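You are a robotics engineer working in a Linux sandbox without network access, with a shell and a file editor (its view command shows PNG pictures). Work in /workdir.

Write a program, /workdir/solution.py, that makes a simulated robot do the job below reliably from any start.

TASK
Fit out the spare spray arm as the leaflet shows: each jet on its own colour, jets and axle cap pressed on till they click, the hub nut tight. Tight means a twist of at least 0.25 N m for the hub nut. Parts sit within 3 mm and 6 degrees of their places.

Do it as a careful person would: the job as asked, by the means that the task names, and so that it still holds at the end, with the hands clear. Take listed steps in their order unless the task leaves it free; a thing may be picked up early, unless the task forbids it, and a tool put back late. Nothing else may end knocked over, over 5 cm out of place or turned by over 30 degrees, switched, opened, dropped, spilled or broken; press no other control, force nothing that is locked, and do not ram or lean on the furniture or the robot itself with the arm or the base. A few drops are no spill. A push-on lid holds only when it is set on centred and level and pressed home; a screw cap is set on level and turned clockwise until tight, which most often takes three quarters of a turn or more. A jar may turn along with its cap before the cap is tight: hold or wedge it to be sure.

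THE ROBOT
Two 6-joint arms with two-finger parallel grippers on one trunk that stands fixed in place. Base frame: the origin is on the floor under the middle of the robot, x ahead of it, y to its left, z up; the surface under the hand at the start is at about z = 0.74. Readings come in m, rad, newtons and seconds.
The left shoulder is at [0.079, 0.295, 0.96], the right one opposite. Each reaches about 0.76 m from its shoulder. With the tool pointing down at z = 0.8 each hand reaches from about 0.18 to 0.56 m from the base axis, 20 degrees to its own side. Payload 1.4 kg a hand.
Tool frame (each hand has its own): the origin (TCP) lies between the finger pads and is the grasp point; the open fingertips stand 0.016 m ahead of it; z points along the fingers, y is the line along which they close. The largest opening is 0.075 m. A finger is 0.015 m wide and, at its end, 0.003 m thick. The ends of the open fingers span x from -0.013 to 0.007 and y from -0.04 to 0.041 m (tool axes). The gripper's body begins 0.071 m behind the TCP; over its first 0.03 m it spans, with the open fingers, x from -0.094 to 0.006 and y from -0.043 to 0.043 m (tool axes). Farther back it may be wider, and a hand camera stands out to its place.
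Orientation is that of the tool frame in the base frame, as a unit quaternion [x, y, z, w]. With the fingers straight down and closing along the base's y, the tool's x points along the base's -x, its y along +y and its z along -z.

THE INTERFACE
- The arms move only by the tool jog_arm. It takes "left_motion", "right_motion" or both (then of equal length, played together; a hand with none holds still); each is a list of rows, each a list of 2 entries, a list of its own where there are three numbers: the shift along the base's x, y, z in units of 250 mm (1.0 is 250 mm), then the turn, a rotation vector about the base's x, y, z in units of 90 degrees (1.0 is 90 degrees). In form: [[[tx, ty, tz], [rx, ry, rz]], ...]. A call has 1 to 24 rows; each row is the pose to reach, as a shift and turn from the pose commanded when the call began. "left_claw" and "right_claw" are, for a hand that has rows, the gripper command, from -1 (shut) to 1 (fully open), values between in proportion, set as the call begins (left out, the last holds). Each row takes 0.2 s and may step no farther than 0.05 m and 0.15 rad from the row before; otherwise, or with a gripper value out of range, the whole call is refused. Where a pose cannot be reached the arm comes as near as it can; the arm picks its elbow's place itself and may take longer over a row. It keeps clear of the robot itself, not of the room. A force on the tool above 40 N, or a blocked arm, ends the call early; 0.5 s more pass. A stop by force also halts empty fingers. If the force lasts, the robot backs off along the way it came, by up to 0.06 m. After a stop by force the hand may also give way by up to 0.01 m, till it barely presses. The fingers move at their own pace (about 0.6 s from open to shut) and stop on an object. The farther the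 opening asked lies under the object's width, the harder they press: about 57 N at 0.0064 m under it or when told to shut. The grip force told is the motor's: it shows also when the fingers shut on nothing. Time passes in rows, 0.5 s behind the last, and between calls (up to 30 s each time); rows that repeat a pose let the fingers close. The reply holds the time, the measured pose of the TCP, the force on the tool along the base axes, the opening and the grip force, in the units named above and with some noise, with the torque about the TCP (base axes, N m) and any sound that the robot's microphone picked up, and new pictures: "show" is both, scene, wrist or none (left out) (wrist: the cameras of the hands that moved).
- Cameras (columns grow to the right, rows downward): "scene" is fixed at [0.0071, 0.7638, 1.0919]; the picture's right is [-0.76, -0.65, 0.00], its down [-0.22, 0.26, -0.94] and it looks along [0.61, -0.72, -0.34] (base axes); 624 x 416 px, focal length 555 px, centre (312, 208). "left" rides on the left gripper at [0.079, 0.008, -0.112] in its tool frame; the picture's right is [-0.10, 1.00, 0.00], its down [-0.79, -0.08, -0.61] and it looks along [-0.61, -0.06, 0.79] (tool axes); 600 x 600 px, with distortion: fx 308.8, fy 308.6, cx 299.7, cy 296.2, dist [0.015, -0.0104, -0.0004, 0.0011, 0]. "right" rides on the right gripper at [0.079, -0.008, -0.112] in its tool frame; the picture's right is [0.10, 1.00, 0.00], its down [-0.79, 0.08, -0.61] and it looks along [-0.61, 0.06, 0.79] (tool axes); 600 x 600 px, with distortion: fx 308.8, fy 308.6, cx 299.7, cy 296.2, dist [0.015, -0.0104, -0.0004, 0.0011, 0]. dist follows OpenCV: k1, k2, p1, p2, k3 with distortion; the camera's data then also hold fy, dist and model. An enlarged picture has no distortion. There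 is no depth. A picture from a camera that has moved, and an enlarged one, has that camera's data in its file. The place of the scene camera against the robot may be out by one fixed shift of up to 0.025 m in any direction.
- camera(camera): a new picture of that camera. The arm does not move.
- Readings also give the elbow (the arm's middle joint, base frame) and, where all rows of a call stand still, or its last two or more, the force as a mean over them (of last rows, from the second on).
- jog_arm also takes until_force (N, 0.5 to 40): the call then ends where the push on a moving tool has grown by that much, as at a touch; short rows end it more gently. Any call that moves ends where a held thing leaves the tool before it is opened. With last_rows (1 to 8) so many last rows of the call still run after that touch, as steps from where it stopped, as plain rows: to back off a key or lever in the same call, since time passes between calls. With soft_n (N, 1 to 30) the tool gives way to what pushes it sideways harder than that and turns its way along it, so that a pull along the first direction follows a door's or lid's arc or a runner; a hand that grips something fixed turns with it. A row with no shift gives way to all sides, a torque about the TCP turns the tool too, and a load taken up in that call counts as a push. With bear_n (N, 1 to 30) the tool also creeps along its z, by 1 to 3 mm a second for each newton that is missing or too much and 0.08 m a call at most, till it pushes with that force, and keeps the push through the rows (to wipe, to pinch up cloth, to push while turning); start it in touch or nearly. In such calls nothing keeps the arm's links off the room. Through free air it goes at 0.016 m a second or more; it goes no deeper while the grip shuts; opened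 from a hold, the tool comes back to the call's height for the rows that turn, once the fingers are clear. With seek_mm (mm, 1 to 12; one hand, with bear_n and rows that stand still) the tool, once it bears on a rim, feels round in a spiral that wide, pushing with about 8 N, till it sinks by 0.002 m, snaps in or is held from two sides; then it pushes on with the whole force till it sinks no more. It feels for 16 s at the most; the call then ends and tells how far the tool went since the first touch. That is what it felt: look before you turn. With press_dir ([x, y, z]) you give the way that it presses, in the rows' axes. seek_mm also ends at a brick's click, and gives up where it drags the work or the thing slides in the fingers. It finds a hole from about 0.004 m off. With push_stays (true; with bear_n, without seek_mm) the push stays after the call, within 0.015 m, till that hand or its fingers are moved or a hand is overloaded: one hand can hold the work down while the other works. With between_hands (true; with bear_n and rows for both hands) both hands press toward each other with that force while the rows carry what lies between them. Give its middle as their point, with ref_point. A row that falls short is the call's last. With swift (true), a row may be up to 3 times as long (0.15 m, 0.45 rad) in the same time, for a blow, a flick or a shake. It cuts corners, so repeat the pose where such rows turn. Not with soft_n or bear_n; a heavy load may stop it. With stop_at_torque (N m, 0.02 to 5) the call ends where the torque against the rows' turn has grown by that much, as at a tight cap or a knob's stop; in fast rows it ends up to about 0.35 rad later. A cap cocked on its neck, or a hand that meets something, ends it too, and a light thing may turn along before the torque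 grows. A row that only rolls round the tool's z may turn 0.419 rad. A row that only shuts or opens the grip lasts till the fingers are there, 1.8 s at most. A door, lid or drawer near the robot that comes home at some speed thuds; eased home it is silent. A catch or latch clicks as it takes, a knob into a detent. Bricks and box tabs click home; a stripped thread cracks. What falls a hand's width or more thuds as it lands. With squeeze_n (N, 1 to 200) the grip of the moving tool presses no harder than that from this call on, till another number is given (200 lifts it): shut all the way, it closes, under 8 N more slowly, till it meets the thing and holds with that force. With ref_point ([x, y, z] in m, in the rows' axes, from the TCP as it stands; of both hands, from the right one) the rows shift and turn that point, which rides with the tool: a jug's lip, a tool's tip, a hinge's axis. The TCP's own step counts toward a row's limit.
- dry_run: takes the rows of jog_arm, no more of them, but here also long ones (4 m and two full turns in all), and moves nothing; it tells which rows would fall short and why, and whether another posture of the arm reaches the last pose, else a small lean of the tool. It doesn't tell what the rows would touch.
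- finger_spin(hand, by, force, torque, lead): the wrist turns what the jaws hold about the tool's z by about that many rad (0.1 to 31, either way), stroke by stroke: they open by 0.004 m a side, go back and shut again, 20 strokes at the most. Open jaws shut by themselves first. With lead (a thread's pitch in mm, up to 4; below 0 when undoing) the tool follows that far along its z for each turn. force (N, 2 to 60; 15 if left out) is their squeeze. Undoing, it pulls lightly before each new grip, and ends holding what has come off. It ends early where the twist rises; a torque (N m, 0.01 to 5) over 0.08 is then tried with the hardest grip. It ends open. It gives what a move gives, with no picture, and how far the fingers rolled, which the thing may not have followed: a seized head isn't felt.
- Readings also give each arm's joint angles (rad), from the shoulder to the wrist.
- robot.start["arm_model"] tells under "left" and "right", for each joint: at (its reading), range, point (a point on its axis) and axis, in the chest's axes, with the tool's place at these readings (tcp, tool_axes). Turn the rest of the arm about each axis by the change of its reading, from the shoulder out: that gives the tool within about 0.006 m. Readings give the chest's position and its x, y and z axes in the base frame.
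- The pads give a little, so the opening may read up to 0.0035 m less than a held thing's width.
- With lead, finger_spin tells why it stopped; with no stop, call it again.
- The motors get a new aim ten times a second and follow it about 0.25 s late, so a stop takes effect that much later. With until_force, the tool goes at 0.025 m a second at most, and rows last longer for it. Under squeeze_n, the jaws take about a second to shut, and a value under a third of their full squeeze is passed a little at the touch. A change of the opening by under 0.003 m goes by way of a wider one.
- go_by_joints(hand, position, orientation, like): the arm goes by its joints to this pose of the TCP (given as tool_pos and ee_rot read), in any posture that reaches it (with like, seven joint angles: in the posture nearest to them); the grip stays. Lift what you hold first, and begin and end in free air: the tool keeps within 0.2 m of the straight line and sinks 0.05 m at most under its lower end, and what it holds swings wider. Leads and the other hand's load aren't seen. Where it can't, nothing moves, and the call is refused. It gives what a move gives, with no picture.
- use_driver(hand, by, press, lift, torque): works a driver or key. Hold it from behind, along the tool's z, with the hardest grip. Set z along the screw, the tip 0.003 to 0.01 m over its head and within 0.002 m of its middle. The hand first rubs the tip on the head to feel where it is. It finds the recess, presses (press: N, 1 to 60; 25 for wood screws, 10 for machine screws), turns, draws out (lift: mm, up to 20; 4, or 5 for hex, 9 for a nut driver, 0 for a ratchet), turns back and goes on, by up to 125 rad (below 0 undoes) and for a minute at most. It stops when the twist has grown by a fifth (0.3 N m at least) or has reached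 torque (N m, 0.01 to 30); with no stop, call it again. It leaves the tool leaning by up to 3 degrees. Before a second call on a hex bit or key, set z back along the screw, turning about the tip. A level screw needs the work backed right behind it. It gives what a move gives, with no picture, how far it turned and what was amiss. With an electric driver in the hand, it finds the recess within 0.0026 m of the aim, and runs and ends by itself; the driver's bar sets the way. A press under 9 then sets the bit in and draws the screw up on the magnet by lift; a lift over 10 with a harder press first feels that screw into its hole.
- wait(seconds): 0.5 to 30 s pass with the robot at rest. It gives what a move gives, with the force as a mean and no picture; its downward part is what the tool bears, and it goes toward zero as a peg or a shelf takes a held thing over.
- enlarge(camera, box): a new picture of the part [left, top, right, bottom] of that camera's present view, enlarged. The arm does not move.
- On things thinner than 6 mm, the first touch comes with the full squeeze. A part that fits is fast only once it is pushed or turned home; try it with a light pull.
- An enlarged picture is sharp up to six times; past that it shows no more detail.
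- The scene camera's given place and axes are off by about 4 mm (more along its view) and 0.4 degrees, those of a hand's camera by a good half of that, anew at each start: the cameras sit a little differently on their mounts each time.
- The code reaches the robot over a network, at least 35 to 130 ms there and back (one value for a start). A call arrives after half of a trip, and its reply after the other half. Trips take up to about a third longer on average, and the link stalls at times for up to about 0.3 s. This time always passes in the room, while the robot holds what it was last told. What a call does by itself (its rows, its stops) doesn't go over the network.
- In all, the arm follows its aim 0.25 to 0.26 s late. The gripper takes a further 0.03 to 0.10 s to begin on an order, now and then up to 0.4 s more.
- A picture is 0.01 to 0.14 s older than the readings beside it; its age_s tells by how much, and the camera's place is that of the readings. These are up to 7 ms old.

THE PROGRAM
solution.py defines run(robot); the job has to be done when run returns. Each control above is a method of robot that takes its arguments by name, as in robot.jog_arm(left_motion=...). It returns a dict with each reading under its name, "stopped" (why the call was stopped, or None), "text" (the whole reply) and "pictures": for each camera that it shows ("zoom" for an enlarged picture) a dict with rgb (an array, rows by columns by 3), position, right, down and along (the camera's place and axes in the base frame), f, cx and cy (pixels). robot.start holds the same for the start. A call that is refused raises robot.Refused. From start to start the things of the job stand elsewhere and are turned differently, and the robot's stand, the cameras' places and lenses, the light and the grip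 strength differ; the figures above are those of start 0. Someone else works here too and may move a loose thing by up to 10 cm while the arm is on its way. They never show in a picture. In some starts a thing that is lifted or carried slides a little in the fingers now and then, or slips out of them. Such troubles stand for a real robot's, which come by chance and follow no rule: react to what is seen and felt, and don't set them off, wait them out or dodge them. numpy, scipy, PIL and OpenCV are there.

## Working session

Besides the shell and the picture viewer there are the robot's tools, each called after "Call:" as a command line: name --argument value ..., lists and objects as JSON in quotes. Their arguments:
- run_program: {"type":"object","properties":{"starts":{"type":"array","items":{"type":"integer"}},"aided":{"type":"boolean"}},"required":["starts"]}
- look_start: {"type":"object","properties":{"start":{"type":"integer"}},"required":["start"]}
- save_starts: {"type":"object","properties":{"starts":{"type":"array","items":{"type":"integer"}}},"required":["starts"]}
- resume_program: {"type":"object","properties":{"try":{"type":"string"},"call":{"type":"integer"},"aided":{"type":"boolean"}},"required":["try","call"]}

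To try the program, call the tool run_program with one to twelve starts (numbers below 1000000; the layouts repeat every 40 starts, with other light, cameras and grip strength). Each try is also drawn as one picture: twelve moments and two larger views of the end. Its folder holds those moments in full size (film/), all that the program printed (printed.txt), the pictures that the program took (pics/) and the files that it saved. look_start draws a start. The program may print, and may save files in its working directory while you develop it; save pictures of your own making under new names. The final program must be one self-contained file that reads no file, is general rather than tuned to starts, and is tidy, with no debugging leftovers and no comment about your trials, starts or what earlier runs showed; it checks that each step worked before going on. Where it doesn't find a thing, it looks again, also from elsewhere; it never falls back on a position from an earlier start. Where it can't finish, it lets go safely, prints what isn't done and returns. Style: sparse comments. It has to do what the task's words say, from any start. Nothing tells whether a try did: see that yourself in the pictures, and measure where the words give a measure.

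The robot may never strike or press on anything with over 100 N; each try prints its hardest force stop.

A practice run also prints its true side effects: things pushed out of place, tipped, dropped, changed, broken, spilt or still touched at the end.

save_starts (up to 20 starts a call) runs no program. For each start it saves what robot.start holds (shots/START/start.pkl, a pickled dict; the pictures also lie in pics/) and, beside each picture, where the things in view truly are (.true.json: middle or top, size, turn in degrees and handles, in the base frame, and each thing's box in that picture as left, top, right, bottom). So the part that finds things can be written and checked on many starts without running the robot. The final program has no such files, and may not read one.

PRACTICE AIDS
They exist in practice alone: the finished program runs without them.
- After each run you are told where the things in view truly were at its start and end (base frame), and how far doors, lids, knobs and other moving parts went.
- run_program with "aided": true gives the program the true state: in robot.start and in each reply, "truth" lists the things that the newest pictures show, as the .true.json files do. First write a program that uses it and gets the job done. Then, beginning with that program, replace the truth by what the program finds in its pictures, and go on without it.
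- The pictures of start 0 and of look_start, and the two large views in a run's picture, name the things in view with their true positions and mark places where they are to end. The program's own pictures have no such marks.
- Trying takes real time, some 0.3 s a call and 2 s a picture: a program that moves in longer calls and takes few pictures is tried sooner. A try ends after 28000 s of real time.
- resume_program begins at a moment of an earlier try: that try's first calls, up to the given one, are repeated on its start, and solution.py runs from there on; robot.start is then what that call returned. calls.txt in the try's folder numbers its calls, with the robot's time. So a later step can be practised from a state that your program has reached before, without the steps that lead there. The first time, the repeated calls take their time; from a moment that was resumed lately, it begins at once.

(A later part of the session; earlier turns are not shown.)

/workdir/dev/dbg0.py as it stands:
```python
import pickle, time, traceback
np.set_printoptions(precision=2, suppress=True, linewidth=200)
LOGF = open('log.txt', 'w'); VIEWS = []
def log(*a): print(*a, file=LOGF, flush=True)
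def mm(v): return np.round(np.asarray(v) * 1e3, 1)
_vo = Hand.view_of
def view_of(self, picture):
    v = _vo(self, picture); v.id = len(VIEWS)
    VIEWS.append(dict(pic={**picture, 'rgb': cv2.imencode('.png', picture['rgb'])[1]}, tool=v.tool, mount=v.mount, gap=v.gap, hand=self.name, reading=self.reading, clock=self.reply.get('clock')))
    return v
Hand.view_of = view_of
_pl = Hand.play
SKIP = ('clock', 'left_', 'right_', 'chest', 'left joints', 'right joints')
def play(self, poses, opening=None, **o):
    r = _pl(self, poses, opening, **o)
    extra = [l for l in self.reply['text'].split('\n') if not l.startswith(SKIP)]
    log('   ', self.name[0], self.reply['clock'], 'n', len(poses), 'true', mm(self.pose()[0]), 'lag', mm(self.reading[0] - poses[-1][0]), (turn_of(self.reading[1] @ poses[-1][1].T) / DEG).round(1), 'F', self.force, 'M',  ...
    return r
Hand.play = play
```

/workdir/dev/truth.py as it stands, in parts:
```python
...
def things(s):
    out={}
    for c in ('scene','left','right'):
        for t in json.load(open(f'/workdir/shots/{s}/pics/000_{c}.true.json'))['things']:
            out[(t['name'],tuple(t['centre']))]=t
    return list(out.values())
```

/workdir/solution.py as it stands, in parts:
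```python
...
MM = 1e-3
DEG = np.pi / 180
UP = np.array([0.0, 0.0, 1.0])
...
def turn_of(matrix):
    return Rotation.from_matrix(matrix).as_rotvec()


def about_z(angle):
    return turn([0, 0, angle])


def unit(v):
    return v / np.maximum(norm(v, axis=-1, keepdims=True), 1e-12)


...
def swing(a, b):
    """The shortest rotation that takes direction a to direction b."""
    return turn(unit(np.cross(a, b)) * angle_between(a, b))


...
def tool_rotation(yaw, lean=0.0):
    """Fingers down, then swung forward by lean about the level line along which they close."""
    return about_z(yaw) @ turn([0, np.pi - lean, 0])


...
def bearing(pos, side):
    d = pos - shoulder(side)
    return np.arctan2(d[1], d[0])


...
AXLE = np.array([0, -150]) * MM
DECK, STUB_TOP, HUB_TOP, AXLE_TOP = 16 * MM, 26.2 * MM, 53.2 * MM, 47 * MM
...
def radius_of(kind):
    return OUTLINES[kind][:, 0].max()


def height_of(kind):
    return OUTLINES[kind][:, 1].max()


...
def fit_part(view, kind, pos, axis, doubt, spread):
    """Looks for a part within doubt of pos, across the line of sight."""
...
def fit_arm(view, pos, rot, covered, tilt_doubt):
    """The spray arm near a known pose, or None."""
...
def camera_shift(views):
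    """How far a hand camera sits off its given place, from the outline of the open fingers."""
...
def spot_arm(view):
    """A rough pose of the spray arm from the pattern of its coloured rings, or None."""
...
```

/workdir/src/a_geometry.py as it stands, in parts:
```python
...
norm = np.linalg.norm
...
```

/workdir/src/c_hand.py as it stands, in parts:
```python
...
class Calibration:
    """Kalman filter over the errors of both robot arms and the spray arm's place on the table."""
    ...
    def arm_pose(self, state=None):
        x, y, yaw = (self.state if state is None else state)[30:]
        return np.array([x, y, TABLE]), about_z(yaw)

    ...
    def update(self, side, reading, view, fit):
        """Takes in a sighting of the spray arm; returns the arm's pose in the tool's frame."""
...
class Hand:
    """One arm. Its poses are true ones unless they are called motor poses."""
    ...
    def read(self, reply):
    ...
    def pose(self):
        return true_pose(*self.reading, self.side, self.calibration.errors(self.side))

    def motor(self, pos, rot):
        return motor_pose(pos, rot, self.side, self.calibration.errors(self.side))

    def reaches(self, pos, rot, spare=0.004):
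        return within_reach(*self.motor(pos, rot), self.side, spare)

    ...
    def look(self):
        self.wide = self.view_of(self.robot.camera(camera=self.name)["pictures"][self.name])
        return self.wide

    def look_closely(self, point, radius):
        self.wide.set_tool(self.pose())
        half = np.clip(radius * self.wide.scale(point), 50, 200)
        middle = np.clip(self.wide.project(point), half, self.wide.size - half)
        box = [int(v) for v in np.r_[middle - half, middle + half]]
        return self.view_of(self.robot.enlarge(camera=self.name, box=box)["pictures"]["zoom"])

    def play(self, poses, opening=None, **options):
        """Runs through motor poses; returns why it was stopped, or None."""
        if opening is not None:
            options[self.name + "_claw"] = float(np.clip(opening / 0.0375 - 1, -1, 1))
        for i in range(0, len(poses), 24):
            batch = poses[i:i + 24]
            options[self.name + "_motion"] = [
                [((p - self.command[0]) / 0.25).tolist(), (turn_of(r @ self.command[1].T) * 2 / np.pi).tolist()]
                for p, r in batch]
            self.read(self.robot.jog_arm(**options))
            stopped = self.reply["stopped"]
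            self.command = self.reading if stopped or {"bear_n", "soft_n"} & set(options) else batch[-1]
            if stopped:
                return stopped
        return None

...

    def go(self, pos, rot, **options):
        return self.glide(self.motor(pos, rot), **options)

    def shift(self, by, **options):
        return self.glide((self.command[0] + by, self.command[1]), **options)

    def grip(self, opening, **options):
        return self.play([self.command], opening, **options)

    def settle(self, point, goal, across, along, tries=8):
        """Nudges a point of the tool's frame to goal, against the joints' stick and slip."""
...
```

```bash
cd /workdir && ls runs/007_start0 runs/007_start0/*/ | head -70; cat runs/007_start0/printed.txt | head -20; sed -n '40,70p' runs/007_start0/log.txt | cut -c1-220; python3 -c "
import json
t=json.load(open([__import__('glob').glob('shots/0/pics/*scene*.true.json')+__import__('glob').glob('shots/0/*scene*.true.json')][0][0]))
print(json.dumps(t)[:3000])"
```

```text
runs/007_start0:
calls.txt
film
film.png
log.txt
pics
printed.txt
solution.py
views.pkl

runs/007_start0/film/:
00_0s.png
01_6s.png
02_17s.png
03_23s.png
04_28s.png
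05_33s.png
06_45s.png
07_50s.png
08_57s.png
09_63s.png
10_74s.png
11_79s.png

runs/007_start0/pics/:
000_left.json
000_left.png
000_right.json
000_right.png
000_scene.json
000_scene.png
001_left.json
001_left.png
004_left.json
004_left.png
007_left.json
007_left.png
009_left.json
009_left.png
012_left.json
012_left.png
014_left.json
014_left.png
018_zoom.json
018_zoom.png
030_zoom.json
030_zoom.png
031_left.json
031_left.png
042_left.json
042_left.png
048_left.json
048_left.png
065_left.json
065_left.png
066_zoom.json
066_zoom.png
069_zoom.json
069_zoom.png
074_zoom.json
074_zoom.png
090_zoom.json
090_zoom.png
091_left.json
091_left.png
102_left.json
102_left.png
    l 38.8 n 1 true [512.1 174.7 788.6] lag [-4.4 10.  -1. ] [ 0.2  0.8 -0.2] F [-3.7  1.9 -1.1] M [ 0.    0.   -0.03] gap 14.8 56.9   
    l 39.7 n 1 true [512.6 175.3 789. ] lag [-4.  10.2 -0.4] [ 0.2  0.6 -0.2] F [ 2.5 -0.5  0.5] M [ 0.03 -0.01 -0.01] gap 14.8 56.8   
arm 11 140 0.92 [514.4 -19.5 741.3] [-0.1  -0.17  0.22] -> [514.4 -19.5 741. ] [-0.08 -0.16  0.23] [514.1 -19.3   4.6]
miss [0.6 0.4 0.1] [-0.21 -0.64  0.  ]
    l 40.6 n 1 true [510.9 175.3 785.6] lag [-5.8 10.2 -1.6] [ 0.2  0.9 -0.2] F [ 6.1 -1.7 -0.2] M [ 0.07  0.03 -0.01] gap 14.8 57.1   
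FOOT red jet [-2.4 -0.4 25.9]
    l 41.4 n 1 true [511.1 175.5 785. ] lag [-5.6 10.4 -0.2] [ 0.2  0.9 -0.2] F [ 3.5 -1.5  1. ] M [0.02 0.02 0.  ] gap 14.8 57.8   
FOOT red jet [-2.2 -0.2 25.3]
    l 42.2 n 1 true [512.3 174.9 784.1] lag [-4.4  9.8  0.9] [ 0.2  0.6 -0.2] F [-8.9  2.6  0.5] M [ 0.01  0.04 -0.01] gap 14.8 56.4   
FOOT red jet [-0.9 -0.8 24.4]
    l 43.0 n 1 true [512.6 175.  782.2] lag [-4.1  9.9  1. ] [ 0.2  0.6 -0.2] F [-9.6  2.8  3. ] M [0.01 0.02 0.02] gap 14.8 57.4   
FOOT red jet [-0.6 -0.7 22.5]
    l 43.8 n 1 true [512.5 175.1 780.1] lag [-4.2 10.   0.9] [ 0.2  0.6 -0.2] F [ 1.1 -0.1  1.5] M [ 0.03  0.04 -0.01] gap 14.8 56.9   
FOOT red jet [-0.7 -0.6 20.4]
    l 44.6 n 1 true [512.5 175.1 778. ] lag [-4.2 10.   0.8] [ 0.2  0.6 -0.2] F [-1.   0.8  1.5] M [ 0.    0.   -0.03] gap 14.8 56.9   
FOOT red jet [-0.7 -0.6 18.3]
    l 45.4 n 1 true [512.6 175.1 776.5] lag [-4.1 10.   1.3] [ 0.2  0.6 -0.2] F [-0.8  0.2  2.1] M [0.05 0.05 0.  ] gap 14.8 57.6   
FOOT red jet [-0.6 -0.5 16.8]
    l 46.2 n 1 true [512.2 175.4 775.3] lag [-4.5 10.3  2.1] [ 0.2  0.6 -0.2] F [-1.5  1.   1.6] M [ 0.    0.05 -0.01] gap 14.8 56.9   ['heard: snap']
FOOT red jet [-1.  -0.2 15.6]
    l 47.0 n 1 true [512.2 175.5 774.8] lag [-4.5 10.4  3.6] [ 0.2  0.6 -0.2] F [11.  -2.6  6.6] M [ 0.13  0.11 -0.04] gap 14.8 56.8   
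FOOT red jet [-1.  -0.1 15.1]
    l 47.8 n 1 true [512.  175.5 774.4] lag [-4.7 10.4  5.2] [ 0.2  0.6 -0.2] F [ 8.9 -2.1  8.8] M [ 0.13  0.07 -0.05] gap 14.8 56.1   
FOOT red jet [-1.2 -0.1 14.7]
    l 48.6 n 1 true [512.  175.4 773.7] lag [-4.7 10.2  6.5] [ 0.2  0.6 -0.2] F [ 9.  -2.9 10.4] M [ 0.09  0.12 -0.03] gap 14.8 56.4   
FOOT red jet [-1.2 -0.3 14. ]
    l 49.4 n 1 true [511.9 175.5 773.5] lag [-4.8 10.3  8.3] [ 0.2  0.6 -0.2] F [ 7.7 -1.6 11.4] M [ 0.09  0.13 -0.02] gap 14.8 57.3   
FOOT red jet [-1.3 -0.2 13.8]
    l 50.1 n 1 true [511.8 176.1 773. ] lag [-4.9 11.   9.8] [ 0.2  0.6 -0.1] F [-4.4  0.9 14.5] M [ 0.12 -0.03  0.  ] gap 14.8 57.1   
FOOT red jet [-1.4  0.5 13.3]
    l 50.9 n 1 true [511.6 175.5 772.9] lag [-5.1 10.3 11.7] [ 0.2  0.6 -0.1] F [-4.5  0.8 15. ] M [0.11 0.01 0.01] gap 14.8 57.0   
{"time_s": 0.0, "things": [{"name": "spare spray arm", "centre": [0.515, -0.021, 0.766], "size": [0.426, 0.058, 0.053], "yaw": -90.0, "tilt": 0, "foot_top_z": [0.74, 0.793], "box": [300, 176, 447, 259]}, {"name": "hub seal", "centre": [0.454, 0.278, 0.755], "size": [0.04, 0.04, 0.006], "yaw": -90.0, "tilt": 0, "foot_top_z": [0.752, 0.758], "box": [282, 272, 312, 289]}, {"name": "bearing bush", "centre": [0.445, 0.418, 0.746], "size": [0.044, 0.044, 0.012], "yaw": 110.0, "tilt": 0, "foot_top_z": [0.74, 0.752], "box": [203, 320, 241, 348]}, {"name": "thrust washer", "centre": [0.529, -0.318, 0.754], "size": [0.026, 0.026, 0.005], "yaw": -90.0, "tilt": 0, "foot_top_z": [0.752, 0.757], "box": [448, 172, 460, 177]}, {"name": "spray disc", "centre": [0.473, -0.385, 0.751], "size": [0.056, 0.056, 0.014], "yaw": 158.0, "tilt": 0, "foot_top_z": [0.744, 0.758], "box": [478, 168, 505, 180]}, {"name": "red spray jet", "centre": [0.349, 0.441, 0.748], "size": [0.016, 0.016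, 0.016], "yaw": -112.0, "tilt": 0, "foot_top_z": [0.74, 0.756], "box": [259, 364, 275, 386]}, {"name": "blue spray jet", "centre": [0.373, 0.116, 0.748], "size": [0.016, 0.016, 0.016], "yaw": -106.0, "tilt": 0, "foot_top_z": [0.74, 0.756], "box": [408, 255, 419, 269]}, {"name": "yellow spray jet", "centre": [0.555, -0.371, 0.752], "size": [0.016, 0.016, 0.016], "yaw": -134.0, "tilt": 0, "foot_top_z": [0.744, 0.76], "box": [451, 164, 458, 172]}, {"name": "blue spray jet", "centre": [0.689, 0.201, 0.748], "size": [0.016, 0.016, 0.016], "yaw": 95.0, "tilt": 0, "foot_top_z": [0.74, 0.756], "box": [220, 222, 230, 234]}, {"name": "yellow spray jet", "centre": [0.611, 0.461, 0.748], "size": [0.016, 0.016, 0.016], "yaw": -176.0, "tilt": 0, "foot_top_z": [0.74, 0.756], "box": [103, 293, 117, 309]}, {"name": "blue spray jet", "centre": [0.559, -0.452, 0.748], "size": [0.016, 0.016, 0.016], "yaw": 83.0, "tilt": 0, "foot_top_z": [0.74, 0.756]}, {"name": "red spray jet", "centre": [0.597, 0.416, 0.748], "size": [0.016, 0.016, 0.016], "yaw": 123.0, "tilt": 0, "foot_top_z": [0.74, 0.756], "box": [140, 283, 154, 299]}, {"name": "hub nut", "centre": [0.316, 0.276, 0.748], "size": [0.042, 0.042, 0.017], "yaw": -131.0, "tilt": 0, "foot_top_z": [0.74, 0.757], "box": [367, 304, 403, 334]}, {"name": "axle cap", "centre": [0.717, -0.402, 0.748], "size": [0.022, 0.022, 0.015], "yaw": 147.0, "tilt": 0, "foot_top_z": [0.74, 0.755], "box": [396, 153, 405, 161]}, {"name": "grey narrow tray", "centre": [0.489, 0.314, 0.747], "size": [0.16, 0.3, 0.015], "yaw": -90.0, "tilt": 0, "foot_top_z": [0.74, 0.755], "box": [146, 239, 384, 358]}, {"name": "green glass cloth", "centre": [0.476, 0.531, 0.764], "corners": [[0.487, 0.459, 0.779], [0.546, 0.495, 0.751], [0.449, 0.642, 0.741], [0.391, 0.55, 0.751]],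 "top_z": 0.798, "own_corners": [[0.521, 0.575, 0.743], [0.487, 0.47, 0.741], [0.533, 0.487, 0.773], [0.449, 0.642, 0.741]], "lies_open": 0.2, "box": [16, 300, 178, 416]}]}
```

```bash
cd /workdir && cat dev/truth.py dev/sheet.py && cat > /tmp/l.py <<'E'
import sys; sys.path.insert(0,'dev')
from truth import things
import numpy as np
for s in range(40):
    T=things(s); a=[t for t in T if t['name']=='spare spray arm'][0]; c=np.array(a['centre'][:2])
    L=np.array([.06,.3]);R=np.array([.06,-.3]); y=np.radians(a['yaw']+90); d=np.array([-np.sin(y),np.cos(y)])
    def r(n,B): return ' '.join('%d'%(100*np.linalg.norm(np.array(t['centre'][:2])-B)) for t in T if t['name']==n)
    print(s,c,int(a['yaw']+90),'hubL %.2f R %.2f'%(np.linalg.norm(c-L),np.linalg.norm(c-R)),'ax %.2f'%np.linalg.norm(c-.15*d-R),'|',r('hub seal',L),r('bearing bush',L),r('hub nut',L),'|',r('thrust washer',R),r('spray disc',R),r('axle cap',R))
E
python3 /tmp/l.py
```

```text
import json,glob
def things(s):
    out={}
    for c in ('scene','left','right'):
        for t in json.load(open(f'/workdir/shots/{s}/pics/000_{c}.true.json'))['things']:
            out[(t['name'],tuple(t['centre']))]=t
    return list(out.values())
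import sys,pickle,numpy as np,cv2
from PIL import Image
def sheet(ims,cols,out='/tmp/s.png',size=None,labels=None):
    ims=[np.ascontiguousarray(i) for i in ims]
    if size: ims=[cv2.resize(i,size if isinstance(size,tuple) else (size,size),interpolation=cv2.INTER_AREA) for i in ims]
    if labels:
        ims=[i.copy() for i in ims]
        for i,l in zip(ims,labels):
            cv2.putText(i,str(l),(3,13),0,.45,(0,0,0),3); cv2.putText(i,str(l),(3,13),0,.45,(255,255,0),1)
    while len(ims)%cols: ims.append(ims[0]*0)
    Image.fromarray(np.vstack([np.hstack(ims[i:i+cols]) for i in range(0,len(ims),cols)])).save(out)
0 [ 0.515 -0.021] 0 hubL 0.56 R 0.53 ax 0.47 | 39 40 25 | 46 42 66
1 [ 0.515 -0.092] 0 hubL 0.60 R 0.50 ax 0.46 | 40 55 32 | 47 29 29
2 [ 0.443 -0.016] -10 hubL 0.50 R 0.48 ax 0.38 | 32 35 39 | 41 28 26
3 [ 0.515 -0.021] 0 hubL 0.56 R 0.53 ax 0.47 | 39 52 61 | 46 66 51
4 [ 0.515 -0.092] 0 hubL 0.60 R 0.50 ax 0.46 | 40 36 39 | 48 66 32
5 [ 0.477 -0.053] -1 hubL 0.55 R 0.48 ax 0.43 | 36 47 61 | 45 31 51
6 [0.55  0.014] 0 hubL 0.57 R 0.58 ax 0.52 | 43 37 34 | 51 42 59
7 [0.444 0.049] 0 hubL 0.46 R 0.52 ax 0.43 | 32 28 38 | 43 29 44
8 [ 0.373 -0.021] 0 hubL 0.45 R 0.42 ax 0.34 | 25 32 40 | 33 51 42
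9 [ 0.515 -0.161] 2 hubL 0.65 R 0.48 ax 0.46 | 42 41 42 | 49 37 45
10 [ 0.444 -0.163] 0 hubL 0.60 R 0.41 ax 0.38 | 36 61 47 | 42 23 24
11 [ 0.409 -0.127] 0 hubL 0.55 R 0.39 ax 0.35 | 31 24 20 | 38 37 56
12 [ 0.515 -0.021] 0 hubL 0.56 R 0.53 ax 0.47 | 39 62 25 | 46 42 51
13 [0.479 0.014] 0 hubL 0.51 R 0.52 ax 0.45 | 35 39 27 | 43 35 24
14 [ 0.444 -0.163] 0 hubL 0.60 R 0.41 ax 0.38 | 36 29 36 | 42 32 31
15 [ 0.485 -0.056] -3 hubL 0.55 R 0.49 ax 0.43 | 36 33 52 | 43 24 62
16 [ 0.444 -0.021] 0 hubL 0.50 R 0.47 ax 0.41 | 32 18 27 | 39 35 26
17 [ 0.515 -0.021] 0 hubL 0.56 R 0.53 ax 0.47 | 39 62 37 | 46 33 64
18 [ 0.515 -0.163] 0 hubL 0.65 R 0.48 ax 0.46 | 42 63 39 | 49 32 25
19 [ 0.409 -0.057] 0 hubL 0.50 R 0.43 ax 0.36 | 29 27 47 | 37 53 20
20 [ 0.444 -0.092] 0 hubL 0.55 R 0.44 ax 0.39 | 33 28 23 | 40 21 50
21 [ 0.444 -0.092] 0 hubL 0.55 R 0.44 ax 0.39 | 33 49 53 | 42 20 21
22 [ 0.515 -0.163] 0 hubL 0.65 R 0.48 ax 0.46 | 45 38 43 | 49 46 67
23 [0.479 0.014] 0 hubL 0.51 R 0.52 ax 0.45 | 35 27 41 | 43 30 26
24 [ 0.512 -0.095] -2 hubL 0.60 R 0.50 ax 0.45 | 40 55 33 | 47 32 65
25 [ 0.515 -0.163] 0 hubL 0.65 R 0.48 ax 0.46 | 42 65 38 | 49 43 28
26 [0.444 0.049] 0 hubL 0.46 R 0.52 ax 0.43 | 32 36 24 | 40 57 56
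27 [ 0.444 -0.021] 0 hubL 0.50 R 0.47 ax 0.41 | 32 28 36 | 39 25 36
28 [ 0.515 -0.163] 0 hubL 0.65 R 0.48 ax 0.46 | 42 50 26 | 49 40 36
29 [ 0.444 -0.163] 0 hubL 0.60 R 0.41 ax 0.38 | 36 19 34 | 43 51 43
30 [ 0.515 -0.092] 0 hubL 0.60 R 0.50 ax 0.46 | 40 29 29 | 47 33 63
31 [0.476 0.021] 3 hubL 0.50 R 0.53 ax 0.46 | 35 27 39 | 44 29 37
32 [0.479 0.014] 0 hubL 0.51 R 0.52 ax 0.45 | 36 28 66 | 43 32 61
33 [ 0.373 -0.092] 0 hubL 0.50 R 0.38 ax 0.32 | 26 47 27 | 33 47 41
34 [ 0.444 -0.021] 0 hubL 0.50 R 0.47 ax 0.41 | 32 45 23 | 39 28 59
35 [ 0.409 -0.057] 0 hubL 0.50 R 0.43 ax 0.36 | 29 44 32 | 37 55 36
36 [ 0.373 -0.092] 0 hubL 0.50 R 0.38 ax 0.32 | 26 43 25 | 35 17 55
37 [ 0.409 -0.057] 0 hubL 0.50 R 0.43 ax 0.36 | 30 24 20 | 36 19 52
38 [0.444 0.049] 0 hubL 0.46 R 0.52 ax 0.43 | 32 30 22 | 41 33 28
39 [ 0.55  -0.127] 0 hubL 0.65 R 0.52 ax 0.49 | 46 31 43 | 50 48 31
```

```bash
cd /workdir && python3 - <<'E'
import re
p='src/c_hand.py'; s=open(p).read()
s=s.replace('''            self.command = self.reading if stopped or {"bear_n", "soft_n"} & set(options) else batch[-1]
''','''            gave_way = stopped or {"bear_n", "soft_n"} & set(options) or "out of reach" in self.reply["text"]
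            self.command = self.reading if gave_way else batch[-1]
''')
s=s.replace('''    def go(self, pos, rot, **options):
        return''','''    def go(self, pos, rot, **options):
        """A straight move that begins in free air."""
        if (norm(self.reading[0] - self.command[0]) > 3.5 * MM
                or norm(turn_of(self.reading[1] @ self.command[1].T)) > 1.5 * DEG):
            self.command = self.reading
        return''')
open(p,'w').write(s)
E
cat > dev/e5.py <<'E'
def go(robot):
    cal=Calibration(); L=Hand(robot,'left',cal); R=Hand(robot,'right',cal)
    TR=robot.start['truth']; T={t['name']:t for t in TR}
    c=np.array(T['spare spray arm']['centre']); covered=set()
    def park(H): H.go(H.pose()[0]*[1,1,0]+UP*.92,H.pose()[1]); H.go(np.array([.28,.47*H.side,.96]),tool_rotation(.6*H.side))
    park(R); H=L
    def tr(*names):
        log('TRUTH',[(t['name'],t['centre'],t['yaw'],t['tilt']) for t in H.reply['truth'] if t['name'] in names+('spare spray arm',) and abs(t['centre'][0]-c[0])<.06])
    def sight(first=False):
        v=H.look(); g=spot_arm(v) if first else cal.arm_pose()
        f=fit_arm(v,*g,covered,.06 if first else .02)
        if f is None: log('no arm',v.id); return cal.arm_pose()
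        sp,sr=cal.update(H.side,H.reading,v,f); p,r=H.pose(); a=(p+r@sp,r@sr)
        log('arm',v.id,f.agrees.sum(),round(f.support,2),mm(a[0]),turn_of(a[1])/DEG,mm(cal.state[30:]))
        return a
    def calib():
        vs=[H.wide]; s=H.side
        for p in ([.4,.2*s,.95],[.42,.3*s,.9]):
            H.go(np.array(p),tool_rotation(0)); vs.append(H.look())
        H.camera_shift=camera_shift(vs); log('shift',mm(H.camera_shift))
        for i,(d,yaw,lean) in enumerate((([.02,.06*s,.14],0,20),([.02,.03*s,.085],-35*s,25),([0,.13*s,.07],-10*s,8))):
            H.go(c+d,tool_rotation(yaw*DEG,lean*DEG)); sight(i==0)
    def lean_for(*ps):
        for lean in np.arange(0,56,5)*DEG:
            if all(H.reaches(p+UP*h,tool_rotation(bearing(p,H.side),lean),.008) for p in ps for h in(.012,.08)): return lean
    def pick(kind,pos,lean,clear,width):
        rot=tool_rotation(bearing(pos,H.side),lean)
        xg=(-.5+5.5*min(1,lean/(35*DEG)))*MM; low=(6.4*MM-xg)*np.sin(lean)
        tip=np.array([xg,0,15.9*MM])
        H.go(pos+UP*.1,rot,opening=min(.075,width+.016)); H.go(pos+UP*(height_of(kind)+.012)-rot@tip,rot)
        v=H.look_closely(pos+UP*.008,radius_of(kind)+.02); f=fit_part(v,kind,pos,UP,.015,[.005]*3+[.02,.02,.002])
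        log('PART',kind,lean/DEG,v.id,mm(f.pos),mm(f.pos-pos),round(f.support,2))
        goal=f.pos+UP*(clear+low)
        H.go(goal+UP*MM-rot@tip,rot,step=.008); H.settle(tip,goal,1*MM,.7*MM,4)
        p,r=H.pose(); held=((f.pos-p)@r*[1,0,1],unit(UP@r*[1,0,1]))
        H.grip(0); H.shift(UP*.08,step=.02)
        return held
    def place(kind,held,xy,top,seat,lean,force,off=(0,0)):
        a=cal.arm_pose(); tgt=a[0]+a[1]@np.r_[xy,top]; rot=tool_rotation(bearing(tgt,H.side),lean)
        H.go(tgt*[1,1,0]+UP*.83-rot@held[0],rot); H.go(tgt+UP*.02-rot@held[0],rot)
        p,r=H.pose(); v=H.look_closely(p+r@(held[0]+held[1]*height_of(kind)/2),radius_of(kind)*1.3+.008)
        f=fit_part(v,kind,p+r@held[0],r@held[1],.004,[.05,.05,1e-4]+[.003]*3)
        new=((f.pos-v.tool[0])@v.tool[1],f.rot[:,2]@v.tool[1]); log('held',v.id,mm(held[0]),mm(new[0]),np.cross(held[1],new[1])/DEG,round(f.support,2)); held=new
        a=sight(); base=a[0]+a[1]@np.r_[xy,0]+np.r_[off,0]*MM; p,r=H.pose(); rot=swing(r@held[1],UP)@r
        H.go(base+UP*(top+.009)-rot@held[0],rot,step=.005)
        def foot():
            p,r=H.pose(); return p+r@held[0]-base
        for k in range(40):
            m=foot(); lag=H.reading[0]-H.command[0]
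            log('FOOT',kind,mm(m),'lag',mm(lag),H.force,[l for l in H.reply['text'].split('\n') if 'heard' in l])
            if lag[2]>force*MM: break
            free=m[2]>top+.001
            if H.shift(np.r_[-.5*m[:2]*free,-(.002 if m[2]>top-.004 else .004)]): break
        H.look_closely(base+UP*seat,.04); H.grip(None); tr(NAME[kind])
        H.shift(UP*max(0,(H.reading[0]-H.command[0])[2]-.003))
        return held,base
    def leave(w):
        H.grip(min(.075,w+.012)); H.shift(UP*.07,step=.015); H.look_closely(H.pose()[0]-UP*.08,.04); H.shift(UP*.02)
    NAME={'seal':'hub seal','bush':'bearing bush','nut':'hub nut','washer':'thrust washer','disc':'spray disc','cap':'axle cap'}
    def where(kind):
        o=[t for t in TR+H.reply['truth'] if t['name']==NAME[kind]][0]; return np.r_[o['centre'][:2],o['foot_top_z'][0]]+np.r_[cal.state[30:32]-c[:2],0]
    calib()
    for kind,clear,seat in (('seal',0,.02),('bush',.004,.026),('nut',.004,.038)):
        p=where(kind); lean=lean_for(p,c); w=2*radius_of(kind)
        held=pick(kind,p,lean,clear,w); held,base=place(kind,held,np.zeros(2),HUB_TOP,seat,lean,6)
        if kind!='nut': leave(w); tr(NAME[kind])
    if lean==0 and c[1]<0:
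        for k in range(8):
            r=robot.finger_spin(hand='left',by=3,lead=2,force=25,torque=.4); H.read(r); H.command=H.reading; log([l for l in r['text'].split('\n') if not l.startswith(('right','chest','left_j','left_e'))]); tr('hub nut')
    else:
        p0,r0=H.pose(); ctr=p0+r0@held[0]; half=(60 if lean<10*DEG else 25)*DEG; at=0
        def arc(a,b,dz=0):
            n=int(np.ceil(abs(b-a)/.12)); return [H.motor(ctr+about_z(t)@(p0-ctr)+UP*dz,about_z(t)@r0) for t in np.linspace(a,b,n+1)[1:]]
        for k in range(10):
            st=H.play(arc(at,-half,-.004),stop_at_torque=.4); tr('hub nut'); log('STROKE',k,st,H.moment,H.force,mm(H.pose()[0]))
            at=turn_of(H.pose()[1]@r0.T)[2]
            H.grip(.056); H.play(arc(at,half)); at=half; H.grip(0)
    leave(.042); tr('hub nut'); park(H); H=R; calib()
    for kind,clear,seat,force in (('washer',0,.018,6),('disc',.002,.023,6),('cap',.003,.037,20)):
        p=where(kind); lean=lean_for(p,c+[0,-.15,0]); w=2*radius_of(kind)
        held=pick(kind,p,lean,clear,w); held,base=place(kind,held,AXLE,AXLE_TOP,seat,lean,force); leave(w); tr(NAME[kind])
    park(H)
E
cat src/[abc]_*.py dev/dbg0.py dev/e5.py > solution.py
```

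```text
(no output)
```

Call:
run_program --starts '[8,7,30]' --aided true

```text
start 8: the program crashed; ended at 0 s after 0 calls; force stops 0; side effects: none; picture: runs/008_start8/film.png
truly, at the start (base frame, m): spare spray arm middle [0.373, -0.021, 0.766], turned -90.0 degrees; hub seal middle [0.315, 0.283, 0.755], turned -93.0 degrees; bearing bush middle [0.388, 0.332, 0.75], turned -47.0 degrees; thrust washer middle [0.396, -0.343, 0.754], turned -86.0 degrees; spray disc middle [0.575, -0.364, 0.747], turned -55.0 degrees; red spray jet middle [0.224, 0.169, 0.748], turned 31.0 degrees; blue spray jet middle [0.188, 0.102, 0.748], turned -153.0 degrees; yellow spray jet middle [0.506, -0.246, 0.748], turned 47.0 degrees; blue spray jet middle [0.195, 0.206, 0.748], turned 139.0 degrees; yellow spray jet middle [0.484, 0.192, 0.748], turned -78.0 degrees; blue spray jet middle [0.228, -0.29, 0.748], turned -148.0 degrees; red spray jet middle [0.309, 0.441, 0.748], turned 178.0 degrees; hub nut middle [0.46, 0.293, 0.752], turned -36.0 degrees; axle cap middle [0.475, -0.397, 0.752], turned -64.0 degrees; grey narrow tray middle [0.352, 0.317, 0.747], turned -93.0 degrees; beige narrow tray middle [0.359, -0.384, 0.747], turned -86.0 degrees
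truly, at the end (base frame, m): spare spray arm middle [0.373, -0.021, 0.766], turned -90.0 degrees; hub seal middle [0.315, 0.283, 0.755], turned -93.0 degrees; bearing bush middle [0.388, 0.332, 0.75], turned -47.0 degrees; thrust washer middle [0.396, -0.343, 0.754], turned -86.0 degrees; spray disc middle [0.575, -0.364, 0.747], turned -55.0 degrees; red spray jet middle [0.224, 0.169, 0.748], turned 31.0 degrees; blue spray jet middle [0.188, 0.102, 0.748], turned -153.0 degrees; yellow spray jet middle [0.506, -0.246, 0.748], turned 47.0 degrees; blue spray jet middle [0.195, 0.206, 0.748], turned 139.0 degrees; yellow spray jet middle [0.484, 0.192, 0.748], turned -78.0 degrees; blue spray jet middle [0.228, -0.29, 0.748], turned -148.0 degrees; red spray jet middle [0.309, 0.441, 0.748], turned 178.0 degrees; hub nut middle [0.46, 0.293, 0.752], turned -36.0 degrees; axle cap middle [0.475, -0.397, 0.752], turned -64.0 degrees; grey narrow tray middle [0.352, 0.317, 0.747], turned -93.0 degrees; beige narrow tray middle [0.359, -0.384, 0.747], turned -86.0 degrees
Traceback (most recent call last):
KeyError: 'run'

start 7: the program crashed; ended at 0 s after 0 calls; force stops 0; side effects: none; picture: runs/008_start7/film.png
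truly, at the start (base frame, m): spare spray arm middle [0.444, 0.049, 0.766], turned -90.0 degrees; hub seal middle [0.384, 0.349, 0.755], turned -90.0 degrees; bearing bush middle [0.314, 0.423, 0.75], turned -90.0 degrees; thrust washer middle [0.488, -0.257, 0.754], turned -79.0 degrees; spray disc middle [0.356, -0.317, 0.751], turned 155.0 degrees; red spray jet middle [0.292, 0.326, 0.752], turned -66.0 degrees; blue spray jet middle [0.645, 0.502, 0.748], turned 41.0 degrees; yellow spray jet middle [0.448, -0.283, 0.752], turned 147.0 degrees; blue spray jet middle [0.343, 0.481, 0.748], turned 108.0 degrees; yellow spray jet middle [0.267, 0.263, 0.748], turned -179.0 degrees; blue spray jet middle [0.253, -0.215, 0.748], turned -164.0 degrees; red spray jet middle [0.316, 0.24, 0.748], turned -38.0 degrees; hub nut middle [0.427, 0.43, 0.752], turned -163.0 degrees; axle cap middle [0.503, -0.331, 0.752], turned -79.0 degrees; red tea towel middle [0.438, -0.478, 0.76], its own corners [[0.321, -0.483, 0.741], [0.413, -0.518, 0.741], [0.566, -0.427, 0.741], [0.474, -0.508, 0.774]], 17% lying open; grey narrow tray middle [0.419, 0.385, 0.747], turned -90.0 degrees
truly, at the end (base frame, m): spare spray arm middle [0.444, 0.049, 0.766], turned -90.0 degrees; hub seal middle [0.384, 0.349, 0.755], turned -90.0 degrees; bearing bush middle [0.314, 0.423, 0.75], turned -90.0 degrees; thrust washer middle [0.488, -0.257, 0.754], turned -79.0 degrees; spray disc middle [0.356, -0.317, 0.751], turned 155.0 degrees; red spray jet middle [0.292, 0.326, 0.752], turned -66.0 degrees; blue spray jet middle [0.645, 0.502, 0.748], turned 41.0 degrees; yellow spray jet middle [0.448, -0.283, 0.752], turned 147.0 degrees; blue spray jet middle [0.343, 0.481, 0.748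], turned 108.0 degrees; yellow spray jet middle [0.267, 0.263, 0.748], turned -179.0 degrees; blue spray jet middle [0.253, -0.215, 0.748], turned -164.0 degrees; red spray jet middle [0.316, 0.24, 0.748], turned -38.0 degrees; hub nut middle [0.427, 0.43, 0.752], turned -163.0 degrees; axle cap middle [0.503, -0.331, 0.752], turned -79.0 degrees; red tea towel middle [0.438, -0.478, 0.76], its own corners [[0.321, -0.483, 0.741], [0.413, -0.518, 0.741], [0.566, -0.427, 0.741], [0.474, -0.508, 0.774]], 17% lying open; grey narrow tray middle [0.419, 0.385, 0.747], turned -90.0 degrees
Traceback (most recent call last):
KeyError: 'run'

start 30: the program crashed; ended at 0 s after 0 calls; force stops 0; side effects: none; picture: runs/008_start30/film.png
truly, at the start (base frame, m): spare spray arm middle [0.515, -0.092, 0.766], turned -90.0 degrees; hub seal middle [0.454, 0.207, 0.755], turned -90.0 degrees; bearing bush middle [0.339, 0.403, 0.746], turned -165.0 degrees; thrust washer middle [0.529, -0.389, 0.754], turned -90.0 degrees; spray disc middle [0.387, -0.382, 0.751], turned -153.0 degrees; red spray jet middle [0.632, 0.077, 0.748], turned 32.0 degrees; blue spray jet middle [0.371, 0.267, 0.752], turned 117.0 degrees; yellow spray jet middle [0.326, -0.273, 0.748], turned -26.0 degrees; blue spray jet middle [0.656, 0.125, 0.748], turned -140.0 degrees; yellow spray jet middle [0.366, 0.111, 0.748], turned -118.0 degrees; blue spray jet middle [0.602, -0.288, 0.748], turned 125.0 degrees; red spray jet middle [0.38, 0.211, 0.752], turned 146.0 degrees; hub nut middle [0.306, 0.14, 0.748], turned 166.0 degrees; axle cap middle [0.679, -0.442, 0.748], turned -101.0 degrees; grey narrow tray middle [0.489, 0.243, 0.747], turned -90.0 degrees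; beige narrow tray middle [0.489, -0.427, 0.747], turned -90.0 degrees
truly, at the end (base frame, m): spare spray arm middle [0.515, -0.092, 0.766], turned -90.0 degrees; hub seal middle [0.454, 0.207, 0.755], turned -90.0 degrees; bearing bush middle [0.339, 0.403, 0.746], turned -165.0 degrees; thrust washer middle [0.529, -0.389, 0.754], turned -90.0 degrees; spray disc middle [0.387, -0.382, 0.751], turned -153.0 degrees; red spray jet middle [0.632, 0.077, 0.748], turned 32.0 degrees; blue spray jet middle [0.371, 0.267, 0.752], turned 117.0 degrees; yellow spray jet middle [0.326, -0.273, 0.748], turned -26.0 degrees; blue spray jet middle [0.656, 0.125, 0.748], turned -140.0 degrees; yellow spray jet middle [0.366, 0.111, 0.748], turned -118.0 degrees; blue spray jet middle [0.602, -0.288, 0.748], turned 125.0 degrees; red spray jet middle [0.38, 0.211, 0.752], turned 146.0 degrees; hub nut middle [0.306, 0.14, 0.748], turned 166.0 degrees; axle cap middle [0.679, -0.442, 0.748], turned -101.0 degrees; grey narrow tray middle [0.489, 0.243, 0.747], turned -90.0 degrees; beige narrow tray middle [0.489, -0.427, 0.747], turned -90.0 degrees
Traceback (most recent call last):
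KeyError: 'run'
```

```bash
cd /workdir && head -4 dev/e4.py >> dev/dbg0.py && tail -5 dev/dbg0.py && cat src/[abc]_*.py dev/dbg0.py dev/e5.py > solution.py && cd /tmp && python3 -c "
import runpy; print('run' in runpy.run_path('/workdir/solution.py'))"
```

```text
Hand.play = play
def run(robot):
    try: go(robot)
    except Exception: log(traceback.format_exc())
    pickle.dump(VIEWS,open('views.pkl','wb'))
True
```

Call:
run_program --starts '[8,7,30]' --aided true

```text
start 8: the program ran to its end; ended at 347 s after 319 calls; force stops 0; side effects: none; picture: runs/009_start8/film.png
truly, at the start (base frame, m): spare spray arm middle [0.373, -0.021, 0.766], turned -90.0 degrees; hub seal middle [0.315, 0.283, 0.755], turned -93.0 degrees; bearing bush middle [0.388, 0.332, 0.75], turned -47.0 degrees; thrust washer middle [0.396, -0.343, 0.754], turned -86.0 degrees; spray disc middle [0.575, -0.364, 0.747], turned -55.0 degrees; red spray jet middle [0.224, 0.169, 0.748], turned 31.0 degrees; blue spray jet middle [0.188, 0.102, 0.748], turned -153.0 degrees; yellow spray jet middle [0.506, -0.246, 0.748], turned 47.0 degrees; blue spray jet middle [0.195, 0.206, 0.748], turned 139.0 degrees; yellow spray jet middle [0.484, 0.192, 0.748], turned -78.0 degrees; blue spray jet middle [0.228, -0.29, 0.748], turned -148.0 degrees; red spray jet middle [0.309, 0.441, 0.748], turned 178.0 degrees; hub nut middle [0.46, 0.293, 0.752], turned -36.0 degrees; axle cap middle [0.475, -0.397, 0.752], turned -64.0 degrees; grey narrow tray middle [0.352, 0.317, 0.747], turned -93.0 degrees; beige narrow tray middle [0.359, -0.384, 0.747], turned -86.0 degrees
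truly, at the end (base frame, m): spare spray arm middle [0.405, -0.033, 0.766], turned -119.0 degrees; hub seal middle [0.405, -0.034, 0.763], turned -164.0 degrees; bearing bush middle [0.405, -0.034, 0.772], turned -130.0 degrees; thrust washer middle [0.388, -0.345, 0.754], turned -84.0 degrees; spray disc middle [0.356, -0.202, 0.756], turned -26.0 degrees; red spray jet middle [0.224, 0.169, 0.748], turned 31.0 degrees; yellow spray jet middle [0.506, -0.246, 0.748], turned 47.0 degrees; yellow spray jet middle [0.484, 0.192, 0.748], turned -78.0 degrees; blue spray jet middle [0.228, -0.29, 0.748], turned -148.0 degrees; red spray jet middle [0.309, 0.441, 0.748], turned 178.0 degrees; hub nut middle [0.405, -0.033, 0.795], turned -179.0 degrees; axle cap middle [0.47, -0.396, 0.752], turned -62.0 degrees; red tea towel middle [0.367, -0.549, 0.76], its own corners [[0.25, -0.554, 0.741], [0.342, -0.588, 0.741], [0.496, -0.497, 0.741], [0.403, -0.579, 0.774]], 17% lying open; beige narrow tray middle [0.353, -0.387, 0.747], turned -84.0 degrees; spray arm leaflet middle [0.657, -0.019, 0.873], turned -97.0 degrees; grey narrow tray middle [0.352, 0.317, 0.747], turned -93.0 degrees

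start 7: the program ran to its end; ended at 239 s after 162 calls; force stops 0; side effects: none; picture: runs/009_start7/film.png
truly, at the start (base frame, m): spare spray arm middle [0.444, 0.049, 0.766], turned -90.0 degrees; hub seal middle [0.384, 0.349, 0.755], turned -90.0 degrees; bearing bush middle [0.314, 0.423, 0.75], turned -90.0 degrees; thrust washer middle [0.488, -0.257, 0.754], turned -79.0 degrees; spray disc middle [0.356, -0.317, 0.751], turned 155.0 degrees; red spray jet middle [0.292, 0.326, 0.752], turned -66.0 degrees; blue spray jet middle [0.645, 0.502, 0.748], turned 41.0 degrees; yellow spray jet middle [0.448, -0.283, 0.752], turned 147.0 degrees; blue spray jet middle [0.343, 0.481, 0.748], turned 108.0 degrees; yellow spray jet middle [0.267, 0.263, 0.748], turned -179.0 degrees; blue spray jet middle [0.253, -0.215, 0.748], turned -164.0 degrees; red spray jet middle [0.316, 0.24, 0.748], turned -38.0 degrees; hub nut middle [0.427, 0.43, 0.752], turned -163.0 degrees; axle cap middle [0.503, -0.331, 0.752], turned -79.0 degrees; red tea towel middle [0.438, -0.478, 0.76], its own corners [[0.321, -0.483, 0.741], [0.413, -0.518, 0.741], [0.566, -0.427, 0.741], [0.474, -0.508, 0.774]], 17% lying open; grey narrow tray middle [0.419, 0.385, 0.747], turned -90.0 degrees
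truly, at the end (base frame, m): spare spray arm middle [0.4, 0.054, 0.766], turned -93.0 degrees; hub seal middle [0.401, 0.054, 0.763], turned -136.0 degrees; bearing bush middle [0.401, 0.054, 0.772], turned -153.0 degrees; thrust washer middle [0.488, -0.257, 0.754], turned -79.0 degrees; spray disc middle [0.356, -0.317, 0.751], turned 155.0 degrees; red spray jet middle [0.292, 0.326, 0.752], turned -66.0 degrees; blue spray jet middle [0.645, 0.502, 0.748], turned 41.0 degrees; yellow spray jet middle [0.448, -0.283, 0.752], turned 147.0 degrees; blue spray jet middle [0.343, 0.481, 0.748], turned 108.0 degrees; yellow spray jet middle [0.267, 0.263, 0.748], turned -179.0 degrees; red spray jet middle [0.316, 0.24, 0.748], turned -38.0 degrees; hub nut middle [0.477, 0.139, 0.761], turned 101.0 degrees; axle cap middle [0.503, -0.331, 0.752], turned -79.0 degrees; green glass cloth middle [0.405, 0.602, 0.764], its own corners [[0.45, 0.645, 0.743], [0.416, 0.541, 0.741], [0.462, 0.557, 0.773], [0.378, 0.713, 0.741]], 20% lying open; grey narrow tray middle [0.419, 0.385, 0.747], turned -90.0 degrees; spray arm leaflet middle [0.726, 0.031, 0.873], turned -78.0 degrees

start 30: the program ran to its end; ended at 199 s after 184 calls; force stops 0; side effects: none; picture: runs/009_start30/film.png
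truly, at the start (base frame, m): spare spray arm middle [0.515, -0.092, 0.766], turned -90.0 degrees; hub seal middle [0.454, 0.207, 0.755], turned -90.0 degrees; bearing bush middle [0.339, 0.403, 0.746], turned -165.0 degrees; thrust washer middle [0.529, -0.389, 0.754], turned -90.0 degrees; spray disc middle [0.387, -0.382, 0.751], turned -153.0 degrees; red spray jet middle [0.632, 0.077, 0.748], turned 32.0 degrees; blue spray jet middle [0.371, 0.267, 0.752], turned 117.0 degrees; yellow spray jet middle [0.326, -0.273, 0.748], turned -26.0 degrees; blue spray jet middle [0.656, 0.125, 0.748], turned -140.0 degrees; yellow spray jet middle [0.366, 0.111, 0.748], turned -118.0 degrees; blue spray jet middle [0.602, -0.288, 0.748], turned 125.0 degrees; red spray jet middle [0.38, 0.211, 0.752], turned 146.0 degrees; hub nut middle [0.306, 0.14, 0.748], turned 166.0 degrees; axle cap middle [0.679, -0.442, 0.748], turned -101.0 degrees; grey narrow tray middle [0.489, 0.243, 0.747], turned -90.0 degrees; beige narrow tray middle [0.489, -0.427, 0.747], turned -90.0 degrees
truly, at the end (base frame, m): spare spray arm middle [0.483, -0.112, 0.766], turned -91.0 degrees; hub seal middle [0.454, 0.207, 0.755], turned -90.0 degrees; bearing bush middle [0.403, 0.384, 0.746], turned -166.0 degrees; thrust washer middle [0.529, -0.389, 0.754], turned -90.0 degrees; red spray jet middle [0.632, 0.077, 0.748], turned 32.0 degrees; blue spray jet middle [0.371, 0.267, 0.752], turned 117.0 degrees; blue spray jet middle [0.656, 0.125, 0.748], turned -140.0 degrees; yellow spray jet middle [0.368, 0.115, 0.748], turned -116.0 degrees; blue spray jet middle [0.602, -0.288, 0.748], turned 125.0 degrees; red spray jet middle [0.38, 0.211, 0.752], turned 146.0 degrees; hub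 nut middle [0.358, 0.088, 0.748], turned 144.0 degrees; axle cap middle [0.679, -0.442, 0.748], turned -101.0 degrees; spray arm leaflet middle [0.79, -0.129, 0.873], turned -91.0 degrees; green glass cloth middle [0.476, 0.46, 0.764], its own corners [[0.521, 0.504, 0.743], [0.487, 0.399, 0.741], [0.533, 0.416, 0.773], [0.449, 0.571, 0.741]], 20% lying open; beige narrow tray middle [0.489, -0.427, 0.747], turned -90.0 degrees; grey narrow tray middle [0.489, 0.243, 0.747], turned -90.0 degrees
```

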